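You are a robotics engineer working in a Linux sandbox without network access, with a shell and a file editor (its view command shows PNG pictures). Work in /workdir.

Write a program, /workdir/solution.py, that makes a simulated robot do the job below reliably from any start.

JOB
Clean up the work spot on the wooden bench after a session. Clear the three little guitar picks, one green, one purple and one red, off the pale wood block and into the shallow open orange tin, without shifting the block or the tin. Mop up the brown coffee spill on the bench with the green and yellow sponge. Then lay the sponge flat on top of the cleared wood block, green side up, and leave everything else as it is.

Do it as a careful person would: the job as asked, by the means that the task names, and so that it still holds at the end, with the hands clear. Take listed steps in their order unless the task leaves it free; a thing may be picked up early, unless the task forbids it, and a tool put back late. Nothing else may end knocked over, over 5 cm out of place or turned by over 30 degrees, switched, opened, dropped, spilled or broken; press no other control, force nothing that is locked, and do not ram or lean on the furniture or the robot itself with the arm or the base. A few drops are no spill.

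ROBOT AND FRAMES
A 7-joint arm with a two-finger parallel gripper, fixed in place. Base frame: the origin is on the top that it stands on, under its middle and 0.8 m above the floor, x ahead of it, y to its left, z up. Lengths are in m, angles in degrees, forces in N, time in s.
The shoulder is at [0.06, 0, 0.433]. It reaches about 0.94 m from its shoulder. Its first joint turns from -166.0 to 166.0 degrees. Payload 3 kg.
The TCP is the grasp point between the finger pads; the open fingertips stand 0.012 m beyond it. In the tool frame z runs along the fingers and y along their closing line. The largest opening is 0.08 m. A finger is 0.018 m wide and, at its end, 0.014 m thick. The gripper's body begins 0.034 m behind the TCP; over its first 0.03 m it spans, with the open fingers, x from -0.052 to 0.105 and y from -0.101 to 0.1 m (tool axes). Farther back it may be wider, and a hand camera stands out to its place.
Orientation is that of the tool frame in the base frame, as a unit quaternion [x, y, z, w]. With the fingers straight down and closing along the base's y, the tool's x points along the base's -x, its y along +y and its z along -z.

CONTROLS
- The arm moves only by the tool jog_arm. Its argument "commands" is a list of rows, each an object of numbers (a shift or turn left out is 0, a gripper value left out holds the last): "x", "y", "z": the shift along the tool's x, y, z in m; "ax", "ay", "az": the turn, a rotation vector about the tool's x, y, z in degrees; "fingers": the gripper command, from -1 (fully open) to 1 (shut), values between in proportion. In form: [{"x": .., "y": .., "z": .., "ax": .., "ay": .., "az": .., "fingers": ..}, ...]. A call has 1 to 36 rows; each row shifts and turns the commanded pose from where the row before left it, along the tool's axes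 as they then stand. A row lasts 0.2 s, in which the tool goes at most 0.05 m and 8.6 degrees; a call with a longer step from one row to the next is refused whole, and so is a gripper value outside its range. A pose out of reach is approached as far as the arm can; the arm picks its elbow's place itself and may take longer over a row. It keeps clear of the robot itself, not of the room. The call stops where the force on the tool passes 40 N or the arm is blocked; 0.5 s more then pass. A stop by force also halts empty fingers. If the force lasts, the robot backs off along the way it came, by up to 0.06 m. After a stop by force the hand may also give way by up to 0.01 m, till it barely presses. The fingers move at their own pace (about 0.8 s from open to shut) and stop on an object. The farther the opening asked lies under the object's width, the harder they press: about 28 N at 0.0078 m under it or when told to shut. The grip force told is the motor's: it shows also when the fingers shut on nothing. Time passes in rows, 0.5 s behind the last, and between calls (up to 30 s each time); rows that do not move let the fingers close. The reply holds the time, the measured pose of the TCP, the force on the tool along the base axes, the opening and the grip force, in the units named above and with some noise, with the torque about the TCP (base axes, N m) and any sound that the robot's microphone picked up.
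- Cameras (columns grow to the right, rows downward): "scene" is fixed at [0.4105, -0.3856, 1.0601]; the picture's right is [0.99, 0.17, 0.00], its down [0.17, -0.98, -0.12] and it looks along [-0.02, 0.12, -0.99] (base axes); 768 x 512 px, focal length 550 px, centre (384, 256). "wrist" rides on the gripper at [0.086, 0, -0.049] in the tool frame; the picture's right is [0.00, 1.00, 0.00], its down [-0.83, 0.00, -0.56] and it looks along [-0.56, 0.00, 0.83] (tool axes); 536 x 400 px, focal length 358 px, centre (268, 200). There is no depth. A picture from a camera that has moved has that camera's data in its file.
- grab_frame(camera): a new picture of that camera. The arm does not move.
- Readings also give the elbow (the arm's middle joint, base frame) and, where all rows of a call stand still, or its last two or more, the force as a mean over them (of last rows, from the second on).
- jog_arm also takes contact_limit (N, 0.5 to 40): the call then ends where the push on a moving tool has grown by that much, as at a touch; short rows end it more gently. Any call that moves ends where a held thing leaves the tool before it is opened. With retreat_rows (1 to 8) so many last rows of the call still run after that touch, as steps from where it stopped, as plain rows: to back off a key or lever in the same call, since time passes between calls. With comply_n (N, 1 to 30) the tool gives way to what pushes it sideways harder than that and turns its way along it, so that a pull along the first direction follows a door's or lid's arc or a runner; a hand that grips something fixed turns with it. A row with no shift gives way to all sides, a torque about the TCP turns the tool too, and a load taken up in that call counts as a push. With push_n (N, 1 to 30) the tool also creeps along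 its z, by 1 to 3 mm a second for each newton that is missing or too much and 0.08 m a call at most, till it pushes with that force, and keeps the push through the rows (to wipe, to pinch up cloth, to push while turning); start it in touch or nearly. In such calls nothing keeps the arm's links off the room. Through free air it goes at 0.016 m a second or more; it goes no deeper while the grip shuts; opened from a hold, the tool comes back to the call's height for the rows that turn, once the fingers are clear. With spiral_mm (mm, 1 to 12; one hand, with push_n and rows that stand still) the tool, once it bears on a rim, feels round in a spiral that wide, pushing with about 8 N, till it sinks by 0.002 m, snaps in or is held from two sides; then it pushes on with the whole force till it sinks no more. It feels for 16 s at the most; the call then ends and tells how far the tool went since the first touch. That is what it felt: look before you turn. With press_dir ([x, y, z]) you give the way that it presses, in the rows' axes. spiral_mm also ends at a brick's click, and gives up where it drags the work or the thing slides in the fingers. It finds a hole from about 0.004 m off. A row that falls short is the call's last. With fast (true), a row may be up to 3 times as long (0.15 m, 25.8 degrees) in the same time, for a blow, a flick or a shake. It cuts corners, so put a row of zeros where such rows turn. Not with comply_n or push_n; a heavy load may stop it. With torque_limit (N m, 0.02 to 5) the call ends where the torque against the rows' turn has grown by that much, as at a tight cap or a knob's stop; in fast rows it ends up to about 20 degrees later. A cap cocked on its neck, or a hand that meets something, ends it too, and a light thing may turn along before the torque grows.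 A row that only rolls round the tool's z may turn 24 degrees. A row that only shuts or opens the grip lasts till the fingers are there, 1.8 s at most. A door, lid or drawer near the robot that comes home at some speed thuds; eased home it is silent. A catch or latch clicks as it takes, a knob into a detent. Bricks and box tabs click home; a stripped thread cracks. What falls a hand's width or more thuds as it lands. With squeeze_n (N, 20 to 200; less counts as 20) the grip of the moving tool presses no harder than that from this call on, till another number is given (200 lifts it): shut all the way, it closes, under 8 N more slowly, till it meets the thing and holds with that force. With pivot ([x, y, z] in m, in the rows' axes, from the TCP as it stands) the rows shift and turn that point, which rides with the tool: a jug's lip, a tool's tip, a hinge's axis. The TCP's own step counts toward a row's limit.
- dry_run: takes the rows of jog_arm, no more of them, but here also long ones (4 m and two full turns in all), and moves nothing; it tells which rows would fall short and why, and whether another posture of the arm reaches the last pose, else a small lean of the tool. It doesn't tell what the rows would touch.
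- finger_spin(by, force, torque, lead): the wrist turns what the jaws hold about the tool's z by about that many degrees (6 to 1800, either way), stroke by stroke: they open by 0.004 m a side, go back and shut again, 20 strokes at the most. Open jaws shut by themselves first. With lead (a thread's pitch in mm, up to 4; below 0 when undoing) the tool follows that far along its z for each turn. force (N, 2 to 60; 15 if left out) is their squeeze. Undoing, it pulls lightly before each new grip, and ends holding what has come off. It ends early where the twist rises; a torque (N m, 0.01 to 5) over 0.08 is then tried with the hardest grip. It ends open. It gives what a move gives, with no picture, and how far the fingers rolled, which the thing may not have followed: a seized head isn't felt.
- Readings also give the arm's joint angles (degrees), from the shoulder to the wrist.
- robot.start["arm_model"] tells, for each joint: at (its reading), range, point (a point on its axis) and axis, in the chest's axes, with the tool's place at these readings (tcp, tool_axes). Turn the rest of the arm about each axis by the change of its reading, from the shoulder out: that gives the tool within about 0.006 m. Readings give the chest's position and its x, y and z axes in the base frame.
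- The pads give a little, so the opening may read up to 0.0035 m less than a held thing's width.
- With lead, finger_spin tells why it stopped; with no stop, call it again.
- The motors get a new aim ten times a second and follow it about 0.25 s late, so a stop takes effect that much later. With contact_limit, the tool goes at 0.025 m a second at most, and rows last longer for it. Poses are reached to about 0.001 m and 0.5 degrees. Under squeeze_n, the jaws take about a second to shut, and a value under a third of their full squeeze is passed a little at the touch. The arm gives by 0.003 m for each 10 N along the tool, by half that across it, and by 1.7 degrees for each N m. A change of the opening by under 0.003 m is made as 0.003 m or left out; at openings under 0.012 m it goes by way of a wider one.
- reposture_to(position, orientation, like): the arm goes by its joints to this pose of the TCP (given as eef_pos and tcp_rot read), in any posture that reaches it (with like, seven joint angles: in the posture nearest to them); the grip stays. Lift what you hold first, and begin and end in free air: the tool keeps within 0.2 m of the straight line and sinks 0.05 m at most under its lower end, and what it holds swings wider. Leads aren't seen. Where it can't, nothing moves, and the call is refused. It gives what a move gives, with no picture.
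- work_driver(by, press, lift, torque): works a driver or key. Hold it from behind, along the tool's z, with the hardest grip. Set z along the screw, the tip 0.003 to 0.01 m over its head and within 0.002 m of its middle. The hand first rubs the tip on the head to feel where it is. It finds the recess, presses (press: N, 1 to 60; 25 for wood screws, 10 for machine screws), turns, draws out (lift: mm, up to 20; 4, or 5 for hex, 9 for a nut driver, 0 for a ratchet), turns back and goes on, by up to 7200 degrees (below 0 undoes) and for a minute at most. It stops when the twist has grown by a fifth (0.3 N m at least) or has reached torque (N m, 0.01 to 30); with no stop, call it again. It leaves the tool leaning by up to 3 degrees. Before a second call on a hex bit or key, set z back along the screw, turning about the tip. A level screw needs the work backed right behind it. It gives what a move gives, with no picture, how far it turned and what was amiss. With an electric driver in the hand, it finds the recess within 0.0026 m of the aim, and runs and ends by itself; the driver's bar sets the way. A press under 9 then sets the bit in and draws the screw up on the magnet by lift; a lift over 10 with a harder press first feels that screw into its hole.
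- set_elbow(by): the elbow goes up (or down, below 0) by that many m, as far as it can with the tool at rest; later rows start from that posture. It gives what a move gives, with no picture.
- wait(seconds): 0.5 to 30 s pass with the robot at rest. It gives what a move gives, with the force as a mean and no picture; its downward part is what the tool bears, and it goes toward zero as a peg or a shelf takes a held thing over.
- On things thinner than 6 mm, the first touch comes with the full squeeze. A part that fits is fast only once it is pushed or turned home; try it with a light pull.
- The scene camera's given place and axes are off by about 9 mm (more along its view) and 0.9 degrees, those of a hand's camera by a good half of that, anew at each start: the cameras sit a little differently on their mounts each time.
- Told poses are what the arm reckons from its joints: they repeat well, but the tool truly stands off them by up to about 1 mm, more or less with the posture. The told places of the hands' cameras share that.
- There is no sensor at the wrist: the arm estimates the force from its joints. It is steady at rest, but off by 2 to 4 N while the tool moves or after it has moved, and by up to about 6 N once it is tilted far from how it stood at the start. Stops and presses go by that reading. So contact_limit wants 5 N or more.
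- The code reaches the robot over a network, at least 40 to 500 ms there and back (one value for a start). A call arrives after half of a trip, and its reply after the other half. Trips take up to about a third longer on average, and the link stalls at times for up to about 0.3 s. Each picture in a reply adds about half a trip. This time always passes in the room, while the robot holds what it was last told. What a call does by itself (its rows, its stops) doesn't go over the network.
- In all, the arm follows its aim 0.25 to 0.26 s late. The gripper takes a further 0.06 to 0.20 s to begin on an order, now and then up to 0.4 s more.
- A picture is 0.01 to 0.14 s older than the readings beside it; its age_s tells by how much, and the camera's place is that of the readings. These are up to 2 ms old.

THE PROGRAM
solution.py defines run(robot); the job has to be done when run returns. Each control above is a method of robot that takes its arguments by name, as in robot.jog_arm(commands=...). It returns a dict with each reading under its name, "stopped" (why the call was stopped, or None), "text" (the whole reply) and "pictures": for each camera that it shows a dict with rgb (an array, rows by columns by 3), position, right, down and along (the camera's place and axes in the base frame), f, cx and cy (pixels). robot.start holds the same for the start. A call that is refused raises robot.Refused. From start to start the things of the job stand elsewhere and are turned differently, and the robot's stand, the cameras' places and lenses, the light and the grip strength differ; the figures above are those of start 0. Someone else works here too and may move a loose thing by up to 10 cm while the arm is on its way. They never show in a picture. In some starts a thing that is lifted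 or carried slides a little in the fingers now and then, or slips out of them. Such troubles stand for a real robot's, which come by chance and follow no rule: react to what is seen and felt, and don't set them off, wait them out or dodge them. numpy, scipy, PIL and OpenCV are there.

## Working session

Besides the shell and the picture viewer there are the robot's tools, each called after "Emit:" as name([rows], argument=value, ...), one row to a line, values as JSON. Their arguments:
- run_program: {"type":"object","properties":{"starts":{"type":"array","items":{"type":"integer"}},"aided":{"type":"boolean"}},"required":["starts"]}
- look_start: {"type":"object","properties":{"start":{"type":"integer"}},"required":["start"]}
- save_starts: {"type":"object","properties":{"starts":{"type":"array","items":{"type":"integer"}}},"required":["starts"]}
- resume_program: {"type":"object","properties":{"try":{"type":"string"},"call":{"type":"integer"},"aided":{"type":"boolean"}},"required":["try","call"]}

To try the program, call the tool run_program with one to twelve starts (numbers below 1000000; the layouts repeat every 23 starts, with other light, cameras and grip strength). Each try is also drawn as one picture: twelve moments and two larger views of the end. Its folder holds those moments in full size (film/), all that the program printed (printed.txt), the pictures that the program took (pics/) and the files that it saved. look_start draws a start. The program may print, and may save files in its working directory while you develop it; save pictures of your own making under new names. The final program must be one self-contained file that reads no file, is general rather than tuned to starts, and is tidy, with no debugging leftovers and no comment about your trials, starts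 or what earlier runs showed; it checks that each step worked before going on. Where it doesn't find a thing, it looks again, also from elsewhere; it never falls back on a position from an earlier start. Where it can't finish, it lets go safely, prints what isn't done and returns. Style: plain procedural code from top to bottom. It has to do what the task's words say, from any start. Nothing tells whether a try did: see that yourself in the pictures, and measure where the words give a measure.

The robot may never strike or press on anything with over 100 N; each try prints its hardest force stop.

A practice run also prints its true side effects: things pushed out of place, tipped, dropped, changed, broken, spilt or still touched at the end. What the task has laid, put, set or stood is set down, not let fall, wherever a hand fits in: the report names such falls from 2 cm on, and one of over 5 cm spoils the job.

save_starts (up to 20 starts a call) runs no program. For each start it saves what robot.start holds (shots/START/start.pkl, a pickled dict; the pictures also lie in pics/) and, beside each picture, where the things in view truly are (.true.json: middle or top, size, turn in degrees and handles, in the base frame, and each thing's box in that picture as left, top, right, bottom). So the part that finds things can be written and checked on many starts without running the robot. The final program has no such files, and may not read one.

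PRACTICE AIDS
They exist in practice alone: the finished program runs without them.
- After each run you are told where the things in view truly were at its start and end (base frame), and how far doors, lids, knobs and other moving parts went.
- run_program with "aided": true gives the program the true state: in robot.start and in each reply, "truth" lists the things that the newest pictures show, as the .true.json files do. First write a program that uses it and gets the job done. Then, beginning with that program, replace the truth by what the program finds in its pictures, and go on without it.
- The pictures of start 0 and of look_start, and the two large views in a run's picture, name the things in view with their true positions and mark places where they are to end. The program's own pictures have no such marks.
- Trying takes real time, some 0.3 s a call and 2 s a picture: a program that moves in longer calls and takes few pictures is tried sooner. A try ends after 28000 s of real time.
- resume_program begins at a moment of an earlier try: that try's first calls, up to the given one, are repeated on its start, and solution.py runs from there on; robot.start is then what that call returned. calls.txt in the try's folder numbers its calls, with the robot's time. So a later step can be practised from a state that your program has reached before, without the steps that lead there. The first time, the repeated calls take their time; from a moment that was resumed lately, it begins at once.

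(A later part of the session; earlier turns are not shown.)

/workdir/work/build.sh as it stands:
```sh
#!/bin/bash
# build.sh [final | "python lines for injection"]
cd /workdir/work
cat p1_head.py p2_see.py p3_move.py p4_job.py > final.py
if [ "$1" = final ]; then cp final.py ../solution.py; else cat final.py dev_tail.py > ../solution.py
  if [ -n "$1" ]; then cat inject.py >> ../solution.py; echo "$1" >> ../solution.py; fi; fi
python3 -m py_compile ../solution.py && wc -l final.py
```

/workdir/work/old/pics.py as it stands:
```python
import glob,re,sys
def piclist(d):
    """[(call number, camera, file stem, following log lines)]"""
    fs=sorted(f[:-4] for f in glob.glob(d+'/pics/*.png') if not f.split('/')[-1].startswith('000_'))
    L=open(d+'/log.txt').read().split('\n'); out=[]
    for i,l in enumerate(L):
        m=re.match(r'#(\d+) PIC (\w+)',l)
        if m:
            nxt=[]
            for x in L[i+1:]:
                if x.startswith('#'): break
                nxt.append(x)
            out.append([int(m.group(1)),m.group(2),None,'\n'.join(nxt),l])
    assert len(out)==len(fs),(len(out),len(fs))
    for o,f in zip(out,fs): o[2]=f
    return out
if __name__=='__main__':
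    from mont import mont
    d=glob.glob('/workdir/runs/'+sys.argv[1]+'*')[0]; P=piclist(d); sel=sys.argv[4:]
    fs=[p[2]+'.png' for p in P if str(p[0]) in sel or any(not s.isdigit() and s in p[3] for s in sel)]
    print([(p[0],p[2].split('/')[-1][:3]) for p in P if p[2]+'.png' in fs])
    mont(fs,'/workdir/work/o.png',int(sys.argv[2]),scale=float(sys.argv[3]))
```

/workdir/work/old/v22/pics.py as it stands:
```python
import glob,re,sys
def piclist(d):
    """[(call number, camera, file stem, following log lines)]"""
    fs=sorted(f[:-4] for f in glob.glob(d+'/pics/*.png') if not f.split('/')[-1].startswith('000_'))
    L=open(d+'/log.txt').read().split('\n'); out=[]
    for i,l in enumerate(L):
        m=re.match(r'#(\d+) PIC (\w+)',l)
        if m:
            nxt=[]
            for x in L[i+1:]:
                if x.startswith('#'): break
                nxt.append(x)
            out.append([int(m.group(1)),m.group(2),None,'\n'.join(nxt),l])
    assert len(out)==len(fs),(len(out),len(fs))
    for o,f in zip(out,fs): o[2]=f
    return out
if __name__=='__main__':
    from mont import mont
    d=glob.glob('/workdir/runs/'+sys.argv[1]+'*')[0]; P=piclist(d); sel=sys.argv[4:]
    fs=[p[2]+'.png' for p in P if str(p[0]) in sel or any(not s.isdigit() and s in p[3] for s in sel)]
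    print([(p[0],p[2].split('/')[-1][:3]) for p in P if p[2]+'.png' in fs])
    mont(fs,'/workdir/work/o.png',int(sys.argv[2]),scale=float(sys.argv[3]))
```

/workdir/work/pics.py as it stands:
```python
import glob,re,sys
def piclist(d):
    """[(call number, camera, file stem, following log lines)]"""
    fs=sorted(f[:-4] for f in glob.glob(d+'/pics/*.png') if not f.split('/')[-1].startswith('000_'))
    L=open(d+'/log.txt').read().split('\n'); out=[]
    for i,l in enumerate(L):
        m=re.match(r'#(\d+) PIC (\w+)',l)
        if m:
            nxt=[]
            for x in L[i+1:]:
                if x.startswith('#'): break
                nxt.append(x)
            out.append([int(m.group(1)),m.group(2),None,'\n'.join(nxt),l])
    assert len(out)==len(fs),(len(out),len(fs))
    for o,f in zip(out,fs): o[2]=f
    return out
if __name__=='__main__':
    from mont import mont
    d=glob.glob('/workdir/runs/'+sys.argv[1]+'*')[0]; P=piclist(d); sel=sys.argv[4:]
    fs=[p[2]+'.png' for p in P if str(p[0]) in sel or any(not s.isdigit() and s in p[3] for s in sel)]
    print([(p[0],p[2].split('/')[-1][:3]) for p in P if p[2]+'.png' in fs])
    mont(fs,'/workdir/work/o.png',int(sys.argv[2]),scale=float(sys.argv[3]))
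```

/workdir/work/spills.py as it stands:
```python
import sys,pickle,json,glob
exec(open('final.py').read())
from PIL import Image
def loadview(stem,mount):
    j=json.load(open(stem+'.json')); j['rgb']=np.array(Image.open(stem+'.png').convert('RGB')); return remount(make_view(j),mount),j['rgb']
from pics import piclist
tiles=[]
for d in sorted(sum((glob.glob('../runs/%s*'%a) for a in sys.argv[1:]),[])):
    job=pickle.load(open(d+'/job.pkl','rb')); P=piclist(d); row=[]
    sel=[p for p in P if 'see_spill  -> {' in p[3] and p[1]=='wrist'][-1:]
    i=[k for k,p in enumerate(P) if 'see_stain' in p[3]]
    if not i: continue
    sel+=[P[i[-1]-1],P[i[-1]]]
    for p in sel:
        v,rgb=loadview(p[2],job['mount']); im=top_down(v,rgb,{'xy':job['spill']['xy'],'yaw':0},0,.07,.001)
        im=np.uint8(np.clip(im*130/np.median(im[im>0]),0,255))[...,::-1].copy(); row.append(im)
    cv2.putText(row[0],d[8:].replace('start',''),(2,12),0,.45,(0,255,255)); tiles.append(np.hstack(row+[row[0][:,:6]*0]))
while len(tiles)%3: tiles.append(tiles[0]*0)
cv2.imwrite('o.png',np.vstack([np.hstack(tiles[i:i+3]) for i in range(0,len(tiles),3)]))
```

```bash
cd /workdir/work; ./build.sh "DROPS=dict(pick=0,sponge=0); _force_search()"; awk 'length>100{print FILENAME": "FNR}' p[1-4]_*.py
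```

```text
1649 final.py
p2_see.py: 229
```

Emit:
run_program(starts=[112,114,1121,1084,1040,1107,1132,1101,1071,1004,1127,1115], aided=true)

```text
start 112: the program ran to its end; ended at 352 s after 251 calls; force stops 0; side effects: none; picture: runs/032_start112/film.png
truly, at the start (base frame, m): guitar pick middle [0.395, 0.124, 0.046], turned -94.0 degrees; orange pick tin middle [0.262, 0.267, 0.01], turned -159.0 degrees; guitar pick middle [0.443, 0.128, 0.046], turned 0.0 degrees; guitar pick middle [0.504, 0.141, 0.046], turned 151.0 degrees; sponge middle [0.417, -0.052, 0.016]; wood block middle [0.443, 0.13, 0.023], turned 0.0 degrees; backup drive copy key middle [0.415, 0.332, 0.053], slid to -0.0 (shut 0.0, open 0.002); mug middle [0.19, 0.45, 0.048], turned 40.0 degrees; backup drive erase key middle [0.485, 0.332, 0.053], slid to -0.0 (shut 0.0, open 0.002); backup drive middle [0.45, 0.39, 0.025], turned 0.0 degrees; rechargeable cell middle [0.206, 0.161, 0.006], turned 0.0 degrees; rechargeable cell middle [0.17, 0.161, 0.006], turned 0.0 degrees; rechargeable cell middle [0.134, 0.161, 0.006], turned 0.0 degrees; cell charger refresh key middle [0.01, 0.366, 0.033], slid to -0.0 (shut 0.0, open 0.002); backup drive cord middle [0.492, 0.573, 0.034]; cell charger middle [-0.03, 0.41, 0.015], turned 0.0 degrees
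truly, at the end (base frame, m): guitar pick middle [0.252, 0.284, 0.005], turned -2.0 degrees; orange pick tin middle [0.262, 0.267, 0.01], turned -159.0 degrees; guitar pick middle [0.251, 0.268, 0.006], turned 134.0 degrees; guitar pick middle [0.27, 0.254, 0.005], turned 178.0 degrees; sponge middle [0.443, 0.129, 0.061]; wood block middle [0.443, 0.13, 0.023], turned 0.0 degrees; egg shaker middle [0.633, 0.15, 0.02], turned 30.0 degrees; rechargeable cell middle [0.206, 0.161, 0.006], turned 0.0 degrees; rechargeable cell middle [0.17, 0.161, 0.006], turned 0.0 degrees; backup drive middle [0.45, 0.39, 0.025], turned 0.0 degrees; rechargeable cell middle [0.134, 0.161, 0.006], turned 0.0 degrees; metronome release switch middle [0.723, 0.229, 0.036], turned to -7.0 degrees (shut -7.0, open 7.0); metronome pendulum middle [0.723, 0.26, 0.047], turned to -0.0 degrees (shut -32.0, open 32.0); metronome middle [0.723, 0.293, 0.11], turned 0.0 degrees
truly, parts that move: backup drive copy key slides from 0 (shut) to 2 (open) mm: -0 at the start, -0 to -0 on the way, -0 at the end; backup drive erase key slides from 0 (shut) to 2 (open) mm: -0 at the start, -0 to -0 on the way, -0 at the end; cell charger refresh key slides from 0 (shut) to 2 (open) mm: -0 at the start, -0 to -0 on the way, -0 at the end; metronome release switch turns from -7 (shut) to 7 (open) degrees: -7 at the start, -7 to -7 on the way, -7 at the end; metronome pendulum turns from -32 (shut) to 32 (open) degrees: -0 at the start, -0 to -0 on the way, -0 at the end; cell tester test key slides from 0 (shut) to 2 (open) mm: -0 at the start, -0 to -0 on the way, -0 at the end
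All done.
t 352.1 cpu 28

start 114: the program ran to its end; ended at 308 s after 231 calls; force stops 0; side effects: none; picture: runs/032_start114/film.png
truly, at the start (base frame, m): guitar pick middle [0.58, 0.104, 0.046], turned -29.0 degrees; orange pick tin middle [0.622, -0.031, 0.01], turned 43.0 degrees; guitar pick middle [0.6, 0.089, 0.046], turned 0.0 degrees; guitar pick middle [0.643, 0.078, 0.046], turned 128.0 degrees; sponge middle [0.92, 0.054, 0.016]; wood block middle [0.6, 0.091, 0.023], turned 0.0 degrees; mug middle [0.39, 0.45, 0.048], turned 40.0 degrees; backup drive copy key middle [0.615, 0.332, 0.053], slid to -0.0 (shut 0.0, open 0.002); rechargeable cell middle [0.363, 0.122, 0.006], turned 0.0 degrees; rechargeable cell middle [0.327, 0.122, 0.006], turned 0.0 degrees; rechargeable cell middle [0.291, 0.122, 0.006], turned 0.0 degrees; rechargeable cell middle [0.255, 0.122, 0.006], turned 0.0 degrees; backup drive middle [0.65, 0.39, 0.025], turned 0.0 degrees; cell tester test key middle [0.178, 0.145, 0.031], slid to -0.0 (shut 0.0, open 0.002); backup drive erase key middle [0.685, 0.332, 0.053], slid to -0.0 (shut 0.0, open 0.002); cell tester middle [0.16, 0.161, 0.014], turned 0.0 degrees
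truly, at the end (base frame, m): guitar pick middle [0.609, -0.042, 0.005], turned -123.0 degrees; orange pick tin middle [0.622, -0.031, 0.01], turned 43.0 degrees; guitar pick middle [0.631, -0.028, 0.005], turned -71.0 degrees; guitar pick middle [0.604, -0.017, 0.005], turned 19.0 degrees; sponge middle [0.599, 0.09, 0.061]; wood block middle [0.601, 0.091, 0.023], turned 0.0 degrees; egg shaker middle [0.792, 0.117, 0.02], turned 32.0 degrees; backup drive copy key middle [0.615, 0.332, 0.053], slid to -0.0 (shut 0.0, open 0.002); metronome tempo weight middle [0.88, 0.216, 0.14], slid to 0.04 (shut 0.0, open 0.075); backup drive middle [0.65, 0.39, 0.025], turned 0.0 degrees; metronome release switch middle [0.88, 0.19, 0.036], turned to -7.0 degrees (shut -7.0, open 7.0); metronome pendulum middle [0.88, 0.221, 0.047], turned to -0.0 degrees (shut -32.0, open 32.0); metronome middle [0.88, 0.254, 0.11], turned 0.0 degrees; mug middle [0.39, 0.45, 0.048], turned 40.0 degrees
truly, parts that move: backup drive copy key slides from 0 (shut) to 2 (open) mm: -0 at the start, -0 to -0 on the way, -0 at the end; cell tester test key slides from 0 (shut) to 2 (open) mm: -0 at the start, -0 to -0 on the way, -0 at the end; backup drive erase key slides from 0 (shut) to 2 (open) mm: -0 at the start, -0 to -0 on the way, -0 at the end; metronome tempo weight slides from 0 (shut) to 75 (open) mm: 40 at the start, 40 to 40 on the way, 40 at the end; metronome release switch turns from -7 (shut) to 7 (open) degrees: -7 at the start, -7 to -7 on the way, -7 at the end; metronome pendulum turns from -32 (shut) to 32 (open) degrees: -0 at the start, -0 to -0 on the way, -0 at the end
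All done.
t 307.6 cpu 32

start 1121: the program ran to its end; ended at 376 s after 248 calls; force stops 0; side effects: none; picture: runs/032_start1121/film.png
truly, at the start (base frame, m): guitar pick middle [0.382, -0.141, 0.046], turned -173.0 degrees; orange pick tin middle [0.634, 0.005, 0.01], turned -144.0 degrees; guitar pick middle [0.343, -0.128, 0.046], turned 180.0 degrees; guitar pick middle [0.313, -0.116, 0.046], turned 7.0 degrees; sponge middle [0.272, 0.069, 0.016]; wood block middle [0.343, -0.13, 0.023], turned -180.0 degrees
truly, at the end (base frame, m): guitar pick middle [0.646, -0.007, 0.006], turned -167.0 degrees; orange pick tin middle [0.634, 0.005, 0.01], turned -144.0 degrees; guitar pick middle [0.62, 0.028, 0.006], turned -166.0 degrees; guitar pick middle [0.631, 0.008, 0.005], turned 58.0 degrees; sponge middle [0.345, -0.13, 0.061]; wood block middle [0.344, -0.13, 0.023], turned 180.0 degrees; backup drive middle [0.25, -0.39, 0.025], turned 180.0 degrees; rechargeable cell middle [0.58, -0.161, 0.006], turned 180.0 degrees; metronome middle [0.063, -0.293, 0.11], turned 180.0 degrees; rechargeable cell middle [0.616, -0.161, 0.006], turned 180.0 degrees; rechargeable cell middle [0.652, -0.161, 0.006], turned 180.0 degrees; mug middle [0.51, -0.45, 0.048], turned -140.0 degrees; rechargeable cell middle [0.688, -0.161, 0.006], turned 180.0 degrees; cell charger refresh key middle [0.69, -0.366, 0.033], slid to -0.0 (shut 0.0, open 0.002)
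truly, parts that move: backup drive copy key slides from 0 (shut) to 2 (open) mm: -0 at the start, -0 to -0 on the way, -0 at the end; metronome tempo weight slides from 0 (shut) to 75 (open) mm: 40 at the start, 40 to 40 on the way, 40 at the end; backup drive erase key slides from 0 (shut) to 2 (open) mm: -0 at the start, -0 to -0 on the way, -0 at the end; metronome release switch turns from -7 (shut) to 7 (open) degrees: -7 at the start, -7 to -7 on the way, -7 at the end; metronome pendulum turns from -32 (shut) to 32 (open) degrees: -0 at the start, -0 to -0 on the way, -0 at the end; cell charger refresh key slides from 0 (shut) to 2 (open) mm: -0 at the start, -0 to -0 on the way, -0 at the end; cell tester test key slides from 0 (shut) to 2 (open) mm: -0 at the start, -0 to -0 on the way, -0 at the end
All done.
t 375.9 cpu 29

start 1084: the program ran to its end; ended at 324 s after 227 calls; force stops 0; side effects: none; picture: runs/032_start1084/film.png
truly, at the start (base frame, m): guitar pick middle [0.266, 0.447, 0.046], turned 45.0 degrees; orange pick tin middle [0.18, 0.27, 0.01], turned -123.0 degrees; guitar pick middle [0.301, 0.482, 0.046], turned 45.0 degrees; guitar pick middle [0.314, 0.513, 0.046], turned -170.0 degrees; sponge middle [0.489, 0.517, 0.016]; wood block middle [0.3, 0.484, 0.023], turned 45.0 degrees
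truly, at the end (base frame, m): sponge middle [0.3, 0.482, 0.061]; wood block middle [0.301, 0.485, 0.023], turned 45.0 degrees; backup drive copy key middle [0.13, 0.599, 0.053], slid to -0.0 (shut 0.0, open 0.002); backup drive erase key middle [0.179, 0.648, 0.053], slid to -0.0 (shut 0.0, open 0.002); egg shaker middle [0.42, 0.632, 0.02], turned 75.0 degrees; backup drive middle [0.113, 0.665, 0.025], turned 45.0 degrees; metronome release switch middle [0.428, 0.752, 0.036], turned to -7.0 degrees (shut -7.0, open 7.0); metronome pendulum middle [0.406, 0.774, 0.047], turned to -0.0 degrees (shut -32.0, open 32.0); metronome middle [0.383, 0.796, 0.11], turned 45.0 degrees; mug middle [-0.113, 0.523, 0.048], turned 85.0 degrees
truly, parts that move: backup drive copy key slides from 0 (shut) to 2 (open) mm: -0 at the start, -0 to -0 on the way, -0 at the end; backup drive erase key slides from 0 (shut) to 2 (open) mm: -0 at the start, -0 to -0 on the way, -0 at the end; cell tester test key slides from 0 (shut) to 2 (open) mm: -0 at the start, -0 to -0 on the way, -0 at the end; metronome release switch turns from -7 (shut) to 7 (open) degrees: -7 at the start, -7 to -7 on the way, -7 at the end; cell charger refresh key slides from 0 (shut) to 2 (open) mm: -0 at the start, -0 to -0 on the way, -0 at the end; metronome pendulum turns from -32 (shut) to 32 (open) degrees: -0 at the start, -0 to -0 on the way, -0 at the end
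All done.
t 323.7 cpu 29

start 1040: the program ran to its end; ended at 402 s after 248 calls; force stops 0; side effects: none; picture: runs/032_start1040/film.png
truly, at the start (base frame, m): guitar pick middle [0.298, 0.495, 0.046], turned -21.0 degrees; orange pick tin middle [0.21, 0.18, 0.01], turned -149.0 degrees; guitar pick middle [0.326, 0.507, 0.046], turned 45.0 degrees; guitar pick middle [0.361, 0.542, 0.046], turned 45.0 degrees; sponge middle [0.413, 0.39, 0.016]; wood block middle [0.325, 0.508, 0.023], turned 45.0 degrees; rechargeable cell middle [0.135, 0.362, 0.006], turned 45.0 degrees
truly, at the end (base frame, m): sponge middle [0.324, 0.507, 0.061]; wood block middle [0.325, 0.508, 0.023], turned 45.0 degrees; backup drive erase key middle [0.179, 0.648, 0.053], slid to -0.0 (shut 0.0, open 0.002); backup drive copy key middle [0.13, 0.599, 0.053], slid to -0.0 (shut 0.0, open 0.002); egg shaker middle [0.445, 0.657, 0.02], turned 75.0 degrees; backup drive middle [0.113, 0.665, 0.025], turned 45.0 degrees; metronome tempo weight middle [0.435, 0.794, 0.14], slid to 0.04 (shut 0.0, open 0.075); rechargeable cell middle [0.085, 0.311, 0.006], turned 45.0 degrees; metronome release switch middle [0.452, 0.777, 0.036], turned to -7.0 degrees (shut -7.0, open 7.0); metronome pendulum middle [0.431, 0.798, 0.047], turned to -0.0 degrees (shut -32.0, open 32.0); metronome middle [0.408, 0.821, 0.11], turned 45.0 degrees; rechargeable cell middle [0.059, 0.286, 0.006], turned 45.0 degrees; cell tester test key middle [-0.012, 0.248, 0.031], slid to -0.0 (shut 0.0, open 0.002)
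truly, parts that move: backup drive copy key slides from 0 (shut) to 2 (open) mm: -0 at the start, -0 to -0 on the way, -0 at the end; backup drive erase key slides from 0 (shut) to 2 (open) mm: -0 at the start, -0 to -0 on the way, -0 at the end; metronome tempo weight slides from 0 (shut) to 75 (open) mm: 40 at the start, 40 to 40 on the way, 40 at the end; metronome release switch turns from -7 (shut) to 7 (open) degrees: -7 at the start, -7 to -7 on the way, -7 at the end; metronome pendulum turns from -32 (shut) to 32 (open) degrees: -0 at the start, -0 to -0 on the way, -0 at the end; cell tester test key slides from 0 (shut) to 2 (open) mm: -0 at the start, -0 to -0 on the way, -0 at the end
All done.
t 402.0 cpu 32

start 1107: the program ran to its end; ended at 396 s after 241 calls; force stops 0; side effects: none; picture: runs/032_start1107/film.png
truly, at the start (base frame, m): guitar pick middle [0.266, 0.447, 0.046], turned 45.0 degrees; orange pick tin middle [0.18, 0.27, 0.01], turned -123.0 degrees; guitar pick middle [0.301, 0.482, 0.046], turned 45.0 degrees; guitar pick middle [0.314, 0.513, 0.046], turned -170.0 degrees; sponge middle [0.489, 0.517, 0.016]; wood block middle [0.3, 0.484, 0.023], turned 45.0 degrees; rechargeable cell middle [0.111, 0.338, 0.006], turned 45.0 degrees; egg shaker middle [0.42, 0.632, 0.02], turned 75.0 degrees; rechargeable cell middle [0.085, 0.312, 0.006], turned 45.0 degrees
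truly, at the end (base frame, m): sponge middle [0.3, 0.484, 0.061]; wood block middle [0.3, 0.485, 0.023], turned 45.0 degrees; backup drive copy key middle [0.129, 0.599, 0.053], slid to -0.0 (shut 0.0, open 0.002); backup drive erase key middle [0.179, 0.648, 0.053], slid to -0.0 (shut 0.0, open 0.002); egg shaker middle [0.42, 0.632, 0.02], turned 75.0 degrees; backup drive middle [0.113, 0.665, 0.025], turned 45.0 degrees; metronome tempo weight middle [0.41, 0.77, 0.14], slid to 0.04 (shut 0.0, open 0.075); metronome release switch middle [0.428, 0.752, 0.036], turned to -7.0 degrees (shut -7.0, open 7.0); metronome pendulum middle [0.406, 0.774, 0.047], turned to -0.0 degrees (shut -32.0, open 32.0); metronome middle [0.383, 0.797, 0.11], turned 45.0 degrees; rechargeable cell middle [0.034, 0.261, 0.006], turned 45.0 degrees; mug middle [-0.113, 0.523, 0.048], turned 85.0 degrees
truly, parts that move: backup drive copy key slides from 0 (shut) to 2 (open) mm: -0 at the start, -0 to -0 on the way, -0 at the end; backup drive erase key slides from 0 (shut) to 2 (open) mm: -0 at the start, -0 to -0 on the way, -0 at the end; metronome tempo weight slides from 0 (shut) to 75 (open) mm: 40 at the start, 40 to 40 on the way, 40 at the end; metronome release switch turns from -7 (shut) to 7 (open) degrees: -7 at the start, -7 to -7 on the way, -7 at the end; metronome pendulum turns from -32 (shut) to 32 (open) degrees: -0 at the start, -0 to -0 on the way, -0 at the end; cell tester test key slides from 0 (shut) to 2 (open) mm: -0 at the start, -0 to -0 on the way, -0 at the end
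All done.
t 395.5 cpu 31

start 1132: the program ran to its end; ended at 551 s after 369 calls; force stops 0; side effects: none; picture: runs/032_start1132/film.png
truly, at the start (base frame, m): guitar pick middle [0.298, 0.495, 0.046], turned -21.0 degrees; orange pick tin middle [0.21, 0.18, 0.01], turned -149.0 degrees; guitar pick middle [0.326, 0.507, 0.046], turned 45.0 degrees; guitar pick middle [0.361, 0.542, 0.046], turned 45.0 degrees; sponge middle [0.413, 0.39, 0.016]; wood block middle [0.325, 0.508, 0.023], turned 45.0 degrees; rechargeable cell middle [0.135, 0.362, 0.006], turned 45.0 degrees; rechargeable cell middle [0.11, 0.337, 0.006], turned 45.0 degrees
truly, at the end (base frame, m): guitar pick middle [0.224, 0.175, 0.005], turned -36.0 degrees; orange pick tin middle [0.21, 0.18, 0.01], turned -149.0 degrees; guitar pick middle [0.215, 0.188, 0.006], turned -53.0 degrees; guitar pick middle [0.209, 0.165, 0.006], turned 83.0 degrees; sponge middle [0.324, 0.508, 0.061]; wood block middle [0.325, 0.509, 0.023], turned 45.0 degrees; backup drive erase key middle [0.179, 0.648, 0.053], slid to -0.0 (shut 0.0, open 0.002); backup drive copy key middle [0.13, 0.599, 0.053], slid to -0.0 (shut 0.0, open 0.002); egg shaker middle [0.445, 0.657, 0.02], turned 75.0 degrees; backup drive middle [0.113, 0.665, 0.025], turned 45.0 degrees; rechargeable cell middle [0.085, 0.311, 0.006], turned 45.0 degrees; metronome release switch middle [0.452, 0.777, 0.036], turned to -7.0 degrees (shut -7.0, open 7.0); metronome pendulum middle [0.431, 0.798, 0.047], turned to -0.0 degrees (shut -32.0, open 32.0); rechargeable cell middle [0.059, 0.286, 0.006], turned 45.0 degrees; metronome middle [0.408, 0.821, 0.11], turned 45.0 degrees; cell tester test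 key middle [-0.012, 0.248, 0.031], slid to -0.0 (shut 0.0, open 0.002)
truly, parts that move: backup drive copy key slides from 0 (shut) to 2 (open) mm: -0 at the start, -0 to -0 on the way, -0 at the end; backup drive erase key slides from 0 (shut) to 2 (open) mm: -0 at the start, -0 to -0 on the way, -0 at the end; cell tester test key slides from 0 (shut) to 2 (open) mm: -0 at the start, -0 to -0 on the way, -0 at the end; metronome release switch turns from -7 (shut) to 7 (open) degrees: -7 at the start, -7 to -7 on the way, -7 at the end; metronome pendulum turns from -32 (shut) to 32 (open) degrees: -0 at the start, -0 to -0 on the way, -0 at the end; cell charger refresh key slides from 0 (shut) to 2 (open) mm: -0 at the start, -0 to -0 on the way, -0 at the end
All done.
t 551.1 cpu 43

start 1101: the program ran to its end; ended at 314 s after 238 calls; force stops 0; side effects: none; picture: runs/032_start1101/film.png
truly, at the start (base frame, m): guitar pick middle [0.395, 0.124, 0.046], turned -94.0 degrees; orange pick tin middle [0.262, 0.267, 0.01], turned -159.0 degrees; guitar pick middle [0.443, 0.128, 0.046], turned 0.0 degrees; guitar pick middle [0.504, 0.141, 0.046], turned 151.0 degrees; sponge middle [0.417, -0.052, 0.016]; wood block middle [0.443, 0.13, 0.023], turned 0.0 degrees
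truly, at the end (base frame, m): sponge middle [0.442, 0.131, 0.061]; wood block middle [0.443, 0.13, 0.023], turned 0.0 degrees; backup drive copy key middle [0.415, 0.332, 0.053], slid to -0.0 (shut 0.0, open 0.002); backup drive erase key middle [0.485, 0.332, 0.053], slid to -0.0 (shut 0.0, open 0.002); egg shaker middle [0.633, 0.15, 0.02], turned 30.0 degrees; backup drive middle [0.45, 0.39, 0.025], turned 0.0 degrees; metronome release switch middle [0.723, 0.229, 0.036], turned to -7.0 degrees (shut -7.0, open 7.0); metronome pendulum middle [0.723, 0.26, 0.047], turned to -0.0 degrees (shut -32.0, open 32.0); metronome middle [0.723, 0.293, 0.11], turned 0.0 degrees; mug middle [0.19, 0.45, 0.048], turned 40.0 degrees
truly, parts that move: backup drive erase key slides from 0 (shut) to 2 (open) mm: -0 at the start, -0 to -0 on the way, -0 at the end; backup drive copy key slides from 0 (shut) to 2 (open) mm: -0 at the start, -0 to -0 on the way, -0 at the end; metronome release switch turns from -7 (shut) to 7 (open) degrees: -7 at the start, -7 to -7 on the way, -7 at the end; cell charger refresh key slides from 0 (shut) to 2 (open) mm: -0 at the start, -0 to -0 on the way, -0 at the end; cell tester test key slides from 0 (shut) to 2 (open) mm: -0 at the start, -0 to -0 on the way, -0 at the end; metronome pendulum turns from -32 (shut) to 32 (open) degrees: -0 at the start, -0 to -0 on the way, -0 at the end
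All done.
t 314.4 cpu 30

start 1071: the program ran to its end; ended at 332 s after 247 calls; force stops 0; side effects: none; picture: runs/032_start1071/film.png
truly, at the start (base frame, m): guitar pick middle [0.39, 0.128, 0.046], turned 0.0 degrees; orange pick tin middle [0.286, 0.252, 0.01], turned -179.0 degrees; guitar pick middle [0.44, 0.128, 0.046], turned 0.0 degrees; guitar pick middle [0.49, 0.115, 0.046], turned -91.0 degrees; sponge middle [0.546, -0.077, 0.016]; wood block middle [0.44, 0.13, 0.023], turned 0.0 degrees
truly, at the end (base frame, m): guitar pick middle [0.28, 0.271, 0.006], turned -20.0 degrees; orange pick tin middle [0.286, 0.252, 0.01], turned -179.0 degrees; guitar pick middle [0.277, 0.257, 0.005], turned 68.0 degrees; guitar pick middle [0.3, 0.242, 0.005], turned -69.0 degrees; sponge middle [0.441, 0.13, 0.061]; wood block middle [0.443, 0.131, 0.023], turned 0.0 degrees; backup drive copy key middle [0.415, 0.332, 0.053], slid to -0.0 (shut 0.0, open 0.002); egg shaker middle [0.63, 0.15, 0.02], turned 30.0 degrees; backup drive middle [0.45, 0.39, 0.025], turned 0.0 degrees; metronome release switch middle [0.72, 0.229, 0.036], turned to -7.0 degrees (shut -7.0, open 7.0); metronome pendulum middle [0.72, 0.26, 0.047], turned to -0.0 degrees (shut -32.0, open 32.0); metronome middle [0.72, 0.293, 0.11], turned 0.0 degrees; mug middle [0.19, 0.45, 0.048], turned 40.0 degrees
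truly, parts that move: backup drive copy key slides from 0 (shut) to 2 (open) mm: -0 at the start, -0 to -0 on the way, -0 at the end; backup drive erase key slides from 0 (shut) to 2 (open) mm: -0 at the start, -0 to -0 on the way, -0 at the end; metronome release switch turns from -7 (shut) to 7 (open) degrees: -7 at the start, -7 to -7 on the way, -7 at the end; cell charger refresh key slides from 0 (shut) to 2 (open) mm: -0 at the start, -0 to -0 on the way, -0 at the end; metronome pendulum turns from -32 (shut) to 32 (open) degrees: -0 at the start, -0 to -0 on the way, -0 at the end
All done.
t 332.3 cpu 31

start 1004: the program ran to its end; ended at 473 s after 273 calls; force stops 0; side effects: none; picture: runs/032_start1004/film.png
truly, at the start (base frame, m): guitar pick middle [0.668, 0.203, 0.046], turned -104.0 degrees; orange pick tin middle [0.433, 0.098, 0.01], turned 153.0 degrees; guitar pick middle [0.7, 0.191, 0.046], turned 0.0 degrees; guitar pick middle [0.762, 0.197, 0.046], turned 51.0 degrees; sponge middle [0.862, 0.058, 0.016]; wood block middle [0.7, 0.193, 0.023], turned 0.0 degrees; rechargeable cell middle [0.463, 0.224, 0.006], turned 0.0 degrees; rechargeable cell middle [0.427, 0.224, 0.006], turned 0.0 degrees; mug middle [0.49, 0.45, 0.048], turned 40.0 degrees; backup drive copy key middle [0.715, 0.332, 0.053], slid to -0.0 (shut 0.0, open 0.002); cell tester test key middle [0.278, 0.247, 0.031], slid to -0.0 (shut 0.0, open 0.002); cell tester middle [0.26, 0.263, 0.014], turned 0.0 degrees; backup drive erase key middle [0.785, 0.332, 0.053], slid to -0.0 (shut 0.0, open 0.002); backup drive middle [0.75, 0.39, 0.025], turned 0.0 degrees; CD case middle [0.5, 0.533, 0.543], turned 0.0 degrees; CD case middle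 [0.533, 0.533, 0.543], turned 0.0 degrees
truly, at the end (base frame, m): guitar pick middle [0.436, 0.086, 0.005], turned -94.0 degrees; orange pick tin middle [0.433, 0.098, 0.01], turned 153.0 degrees; guitar pick middle [0.442, 0.125, 0.006], turned -50.0 degrees; guitar pick middle [0.428, 0.113, 0.005], turned 84.0 degrees; sponge middle [0.7, 0.193, 0.061]; wood block middle [0.7, 0.193, 0.023], turned 0.0 degrees; backup drive copy key middle [0.715, 0.332, 0.053], slid to -0.0 (shut 0.0, open 0.002); backup drive erase key middle [0.785, 0.332, 0.053], slid to -0.0 (shut 0.0, open 0.002); backup drive middle [0.75, 0.39, 0.025], turned 0.0 degrees; egg shaker middle [0.89, 0.213, 0.02], turned 30.0 degrees; metronome tempo weight middle [0.98, 0.318, 0.14], slid to 0.04 (shut 0.0, open 0.075); rechargeable cell middle [0.391, 0.224, 0.006], turned 0.0 degrees; mug middle [0.49, 0.45, 0.048], turned 40.0 degrees; metronome release switch middle [0.98, 0.292, 0.036], turned to -7.0 degrees (shut -7.0, open 7.0); metronome pendulum middle [0.98, 0.323, 0.047], turned to -0.0 degrees (shut -32.0, open 32.0); rechargeable cell middle [0.355, 0.224, 0.006], turned 0.0 degrees
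truly, parts that move: backup drive copy key slides from 0 (shut) to 2 (open) mm: -0 at the start, -0 to -0 on the way, -0 at the end; cell tester test key slides from 0 (shut) to 2 (open) mm: -0 at the start, -0 to -0 on the way, -0 at the end; backup drive erase key slides from 0 (shut) to 2 (open) mm: -0 at the start, -0 to -0 on the way, -0 at the end; metronome tempo weight slides from 0 (shut) to 75 (open) mm: 40 at the start, 40 to 40 on the way, 40 at the end; metronome release switch turns from -7 (shut) to 7 (open) degrees: -7 at the start, -7 to -7 on the way, -7 at the end; metronome pendulum turns from -32 (shut) to 32 (open) degrees: -0 at the start, -0 to -0 on the way, -0 at the end; metronome winding key turns from 0 (shut) to 360 (open) degrees: 0 at the start, 0 to 0 on the way, 0 at the end; cell charger refresh key slides from 0 (shut) to 2 (open) mm: -0 at the start, -0 to -0 on the way, -0 at the end
All done.
t 472.9 cpu 34

start 1127: the program ran to its end; ended at 354 s after 264 calls; force stops 0; side effects: none; picture: runs/032_start1127/film.png
truly, at the start (base frame, m): guitar pick middle [0.433, -0.195, 0.046], turned -140.0 degrees; orange pick tin middle [0.309, -0.17, 0.01], turned 140.0 degrees; guitar pick middle [0.463, -0.244, 0.046], turned -45.0 degrees; guitar pick middle [0.499, -0.279, 0.046], turned -45.0 degrees; sponge middle [0.66, -0.528, 0.016]; wood block middle [0.465, -0.242, 0.023], turned -45.0 degrees; backup drive copy key middle [0.599, -0.129, 0.053], slid to -0.0 (shut 0.0, open 0.002); backup drive erase key middle [0.648, -0.179, 0.053], slid to -0.0 (shut 0.0, open 0.002); rechargeable cell middle [0.319, -0.053, 0.006], turned -45.0 degrees; backup drive middle [0.665, -0.113, 0.025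], turned -45.0 degrees; rechargeable cell middle [0.293, -0.028, 0.006], turned -45.0 degrees; mug middle [0.523, 0.113, 0.048], turned -5.0 degrees; rechargeable cell middle [0.268, -0.002, 0.006], turned -45.0 degrees; egg shaker middle [0.613, -0.362, 0.02], turned -15.0 degrees; rechargeable cell middle [0.242, 0.023, 0.006], turned -45.0 degrees; metronome tempo weight middle [0.751, -0.352, 0.14], slid to 0.04 (shut 0.0, open 0.075)
truly, at the end (base frame, m): guitar pick middle [0.318, -0.173, 0.005], turned -108.0 degrees; orange pick tin middle [0.309, -0.17, 0.01], turned 140.0 degrees; guitar pick middle [0.322, -0.149, 0.005], turned -63.0 degrees; guitar pick middle [0.295, -0.172, 0.005], turned 27.0 degrees; sponge middle [0.465, -0.243, 0.061]; wood block middle [0.466, -0.243, 0.023], turned -45.0 degrees; backup drive copy key middle [0.599, -0.129, 0.053], slid to -0.0 (shut 0.0, open 0.002); backup drive erase key middle [0.648, -0.179, 0.053], slid to -0.0 (shut 0.0, open 0.002); egg shaker middle [0.613, -0.362, 0.02], turned -15.0 degrees; backup drive middle [0.665, -0.113, 0.025], turned -45.0 degrees; metronome tempo weight middle [0.751, -0.352, 0.14], slid to 0.04 (shut 0.0, open 0.075); metronome release switch middle [0.733, -0.37, 0.036], turned to -7.0 degrees (shut -7.0, open 7.0); metronome pendulum middle [0.755, -0.348, 0.047], turned to -0.0 degrees (shut -32.0, open 32.0); metronome middle [0.778, -0.325, 0.11], turned -45.0 degrees; mug middle [0.523, 0.113, 0.048], turned -5.0 degrees
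truly, parts that move: backup drive copy key slides from 0 (shut) to 2 (open) mm: -0 at the start, -0 to -0 on the way, -0 at the end; backup drive erase key slides from 0 (shut) to 2 (open) mm: -0 at the start, -0 to -0 on the way, -0 at the end; metronome tempo weight slides from 0 (shut) to 75 (open) mm: 40 at the start, 40 to 40 on the way, 40 at the end; metronome release switch turns from -7 (shut) to 7 (open) degrees: -7 at the start, -7 to -7 on the way, -7 at the end; metronome pendulum turns from -32 (shut) to 32 (open) degrees: -0 at the start, -0 to -0 on the way, -0 at the end; metronome winding key turns from 0 (shut) to 360 (open) degrees: 0 at the start, 0 to 0 on the way, 0 at the end; cell tester test key slides from 0 (shut) to 2 (open) mm: -0 at the start, -0 to -0 on the way, -0 at the end
All done.
t 354.0 cpu 37

start 1115: the program ran to its end; ended at 407 s after 293 calls; force stops 0; side effects: none; picture: runs/032_start1115/film.png
truly, at the start (base frame, m): guitar pick middle [0.136, 0.351, 0.046], turned -9.0 degrees; orange pick tin middle [0.245, 0.286, 0.01], turned 175.0 degrees; guitar pick middle [0.184, 0.382, 0.046], turned 45.0 degrees; guitar pick middle [0.223, 0.396, 0.046], turned 131.0 degrees; sponge middle [0.442, 0.49, 0.016]; wood block middle [0.183, 0.383, 0.023], turned 45.0 degrees; egg shaker middle [0.303, 0.532, 0.02], turned 75.0 degrees
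truly, at the end (base frame, m): guitar pick middle [0.239, 0.262, 0.005], turned -27.0 degrees; orange pick tin middle [0.245, 0.286, 0.01], turned 175.0 degrees; guitar pick middle [0.235, 0.291, 0.005], turned 63.0 degrees; guitar pick middle [0.255, 0.295, 0.006], turned -118.0 degrees; sponge middle [0.183, 0.386, 0.061]; wood block middle [0.183, 0.385, 0.023], turned 45.0 degrees; backup drive copy key middle [0.094, 0.493, 0.053], slid to -0.0 (shut 0.0, open 0.002); backup drive erase key middle [0.144, 0.542, 0.053], slid to -0.0 (shut 0.0, open 0.002); backup drive middle [0.078, 0.559, 0.025], turned 45.0 degrees; egg shaker middle [0.303, 0.532, 0.02], turned 75.0 degrees; mug middle [-0.148, 0.417, 0.048], turned 85.0 degrees; metronome release switch middle [0.31, 0.651, 0.036], turned to -7.0 degrees (shut -7.0, open 7.0); metronome pendulum middle [0.289, 0.673, 0.047], turned to -0.0 degrees (shut -32.0, open 32.0); metronome middle [0.266, 0.696, 0.11], turned 45.0 degrees; cell charger refresh key middle [-0.216, 0.231, 0.033], slid to -0.0 (shut 0.0, open 0.002)
truly, parts that move: backup drive copy key slides from 0 (shut) to 2 (open) mm: -0 at the start, -0 to -0 on the way, -0 at the end; backup drive erase key slides from 0 (shut) to 2 (open) mm: -0 at the start, -0 to -0 on the way, -0 at the end; cell charger refresh key slides from 0 (shut) to 2 (open) mm: -0 at the start, -0 to -0 on the way, -0 at the end; metronome release switch turns from -7 (shut) to 7 (open) degrees: -7 at the start, -7 to -7 on the way, -7 at the end; metronome pendulum turns from -32 (shut) to 32 (open) degrees: -0 at the start, -0 to -0 on the way, -0 at the end
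All done.
t 407.4 cpu 33
```

```bash
cd /workdir/work; python3 summ.py 032; grep -H "FORCED RESULT\|see_upright" ../runs/032*/log.txt | sed 's/.*032_start//' | cut -c1-200; python3 spills.py 032
```

```text
032_start1004 (10.2) h P h P h P notin@211 SHIFT G G W B (10.5) D | in tin:3 bl0 tin0 sp0 z0.061 wz0.018
032_start1040 (10.1) h P h P h P G W B (10.3) D | in tin:3 bl0 tin3 sp1 z0.061 wz0.019
032_start1071 (10.2) h P h P h P notin@188 G W B (9.5) D | in tin:3 bl3 tin0 sp2 z0.061 wz0.019
032_start1084 (10.4) h P h P h P G W B (10.2) D | in tin:3 bl1 tin0 sp3 z0.061 wz0.019
032_start1101 (9.8) h P h P h P notin@184 G W B (10.5) D | in tin:3 bl0 tin0 sp1 z0.061 wz0.019
032_start1107 (10.5) h P h P h P notin@191 G W B (10.2) D | in tin:3 bl1 tin0 sp1 z0.061 wz0.019
032_start1115 (10.5) h P h P h P REF@181 SHORT@182 REF@182 SHORT@183 SHORT@185 REF@185 SHORT@186 REF@186 SHORT@187 REF@187 SHORT@188 SHORT@189 REF@190 REF@191 REF@192 REF@211 SHORT@212 REF@212 SHORT@213 SHORT@215 REF@215 SHORT@216 REF@216 SHORT@217 notin@225 G W B (10.5) D | in tin:3 bl2 tin0 sp1 z0.061 wz0.014
032_start112 (10.2) h P h P h P notin@202 G W B (10.3) D | in tin:3 bl0 tin0 sp1 z0.061 wz0.019
032_start1121 (8.6) h P h P h P notin@192 G W B (10.5) D | in tin:3 bl1 tin0 sp1 z0.061 wz0.019
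032_start1127 (9.8) h P h P h P notin@203 SHIFT G shift@213 G W B (9.9) D | in tin:3 bl1 tin0 sp1 z0.061 wz0.018
032_start1132 (9.5) h P slip@67 notin@69 h P h P slip@102 <heard: thud>@102 h P h P COUNT SEARCH B (10.2) h P G W B (7.4) D | in tin:3 bl1 tin0 sp1 z0.061 wz0.018
032_start114 (8.9) h P h P h P notin@114 notin@166 SHIFT G shift@178 G W B (10.3) D | in tin:3 bl1 tin0 sp2 z0.061 wz0.021
1004/log.txt:  = see_upright_picks  -> [{xy:[0.4791,0.4173],yaw:99.46,z:0,score:33}] (0.6s)
1004/log.txt:  = see_upright_picks  -> [] (0.4s)
1004/log.txt:FORCED RESULT None
1040/log.txt:  = see_upright_picks  -> [] (0.5s)
1040/log.txt:FORCED RESULT None
1071/log.txt:  = see_upright_picks  -> [] (0.5s)
1071/log.txt:FORCED RESULT None
1084/log.txt:  = see_upright_picks  -> [] (0.6s)
1084/log.txt:FORCED RESULT None
1101/log.txt:  = see_upright_picks  -> [] (0.6s)
1101/log.txt:FORCED RESULT None
1107/log.txt:  = see_upright_picks  -> [] (0.6s)
1107/log.txt:FORCED RESULT None
1115/log.txt:  = see_upright_picks  -> [{xy:[0.0188,0.1339],yaw:39.81,z:0,score:39},{xy:[0.0552,0.1308],yaw:41.63,z:0,score:15}] (0.6s)
1115/log.txt:  = see_upright_picks  -> [] (0.3s)
1115/log.txt:  = see_upright_picks  -> [] (0.4s)
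1115/log.txt:FORCED RESULT None
112/log.txt:  = see_upright_picks  -> [] (0.5s)
112/log.txt:FORCED RESULT None
1121/log.txt:  = see_upright_picks  -> [] (0.4s)
1121/log.txt:FORCED RESULT None
1127/log.txt:  = see_upright_picks  -> [{xy:[0.6514,-0.183],yaw:153.4,z:0,score:39}] (0.6s)
1127/log.txt:  = see_upright_picks  -> [] (0.4s)
1127/log.txt:FORCED RESULT None
1132/log.txt:  = see_upright_picks  -> [] (0.6s)
1132/log.txt:FORCED RESULT None
114/log.txt:  = see_upright_picks  -> [] (0.6s)
114/log.txt:FORCED RESULT None
```

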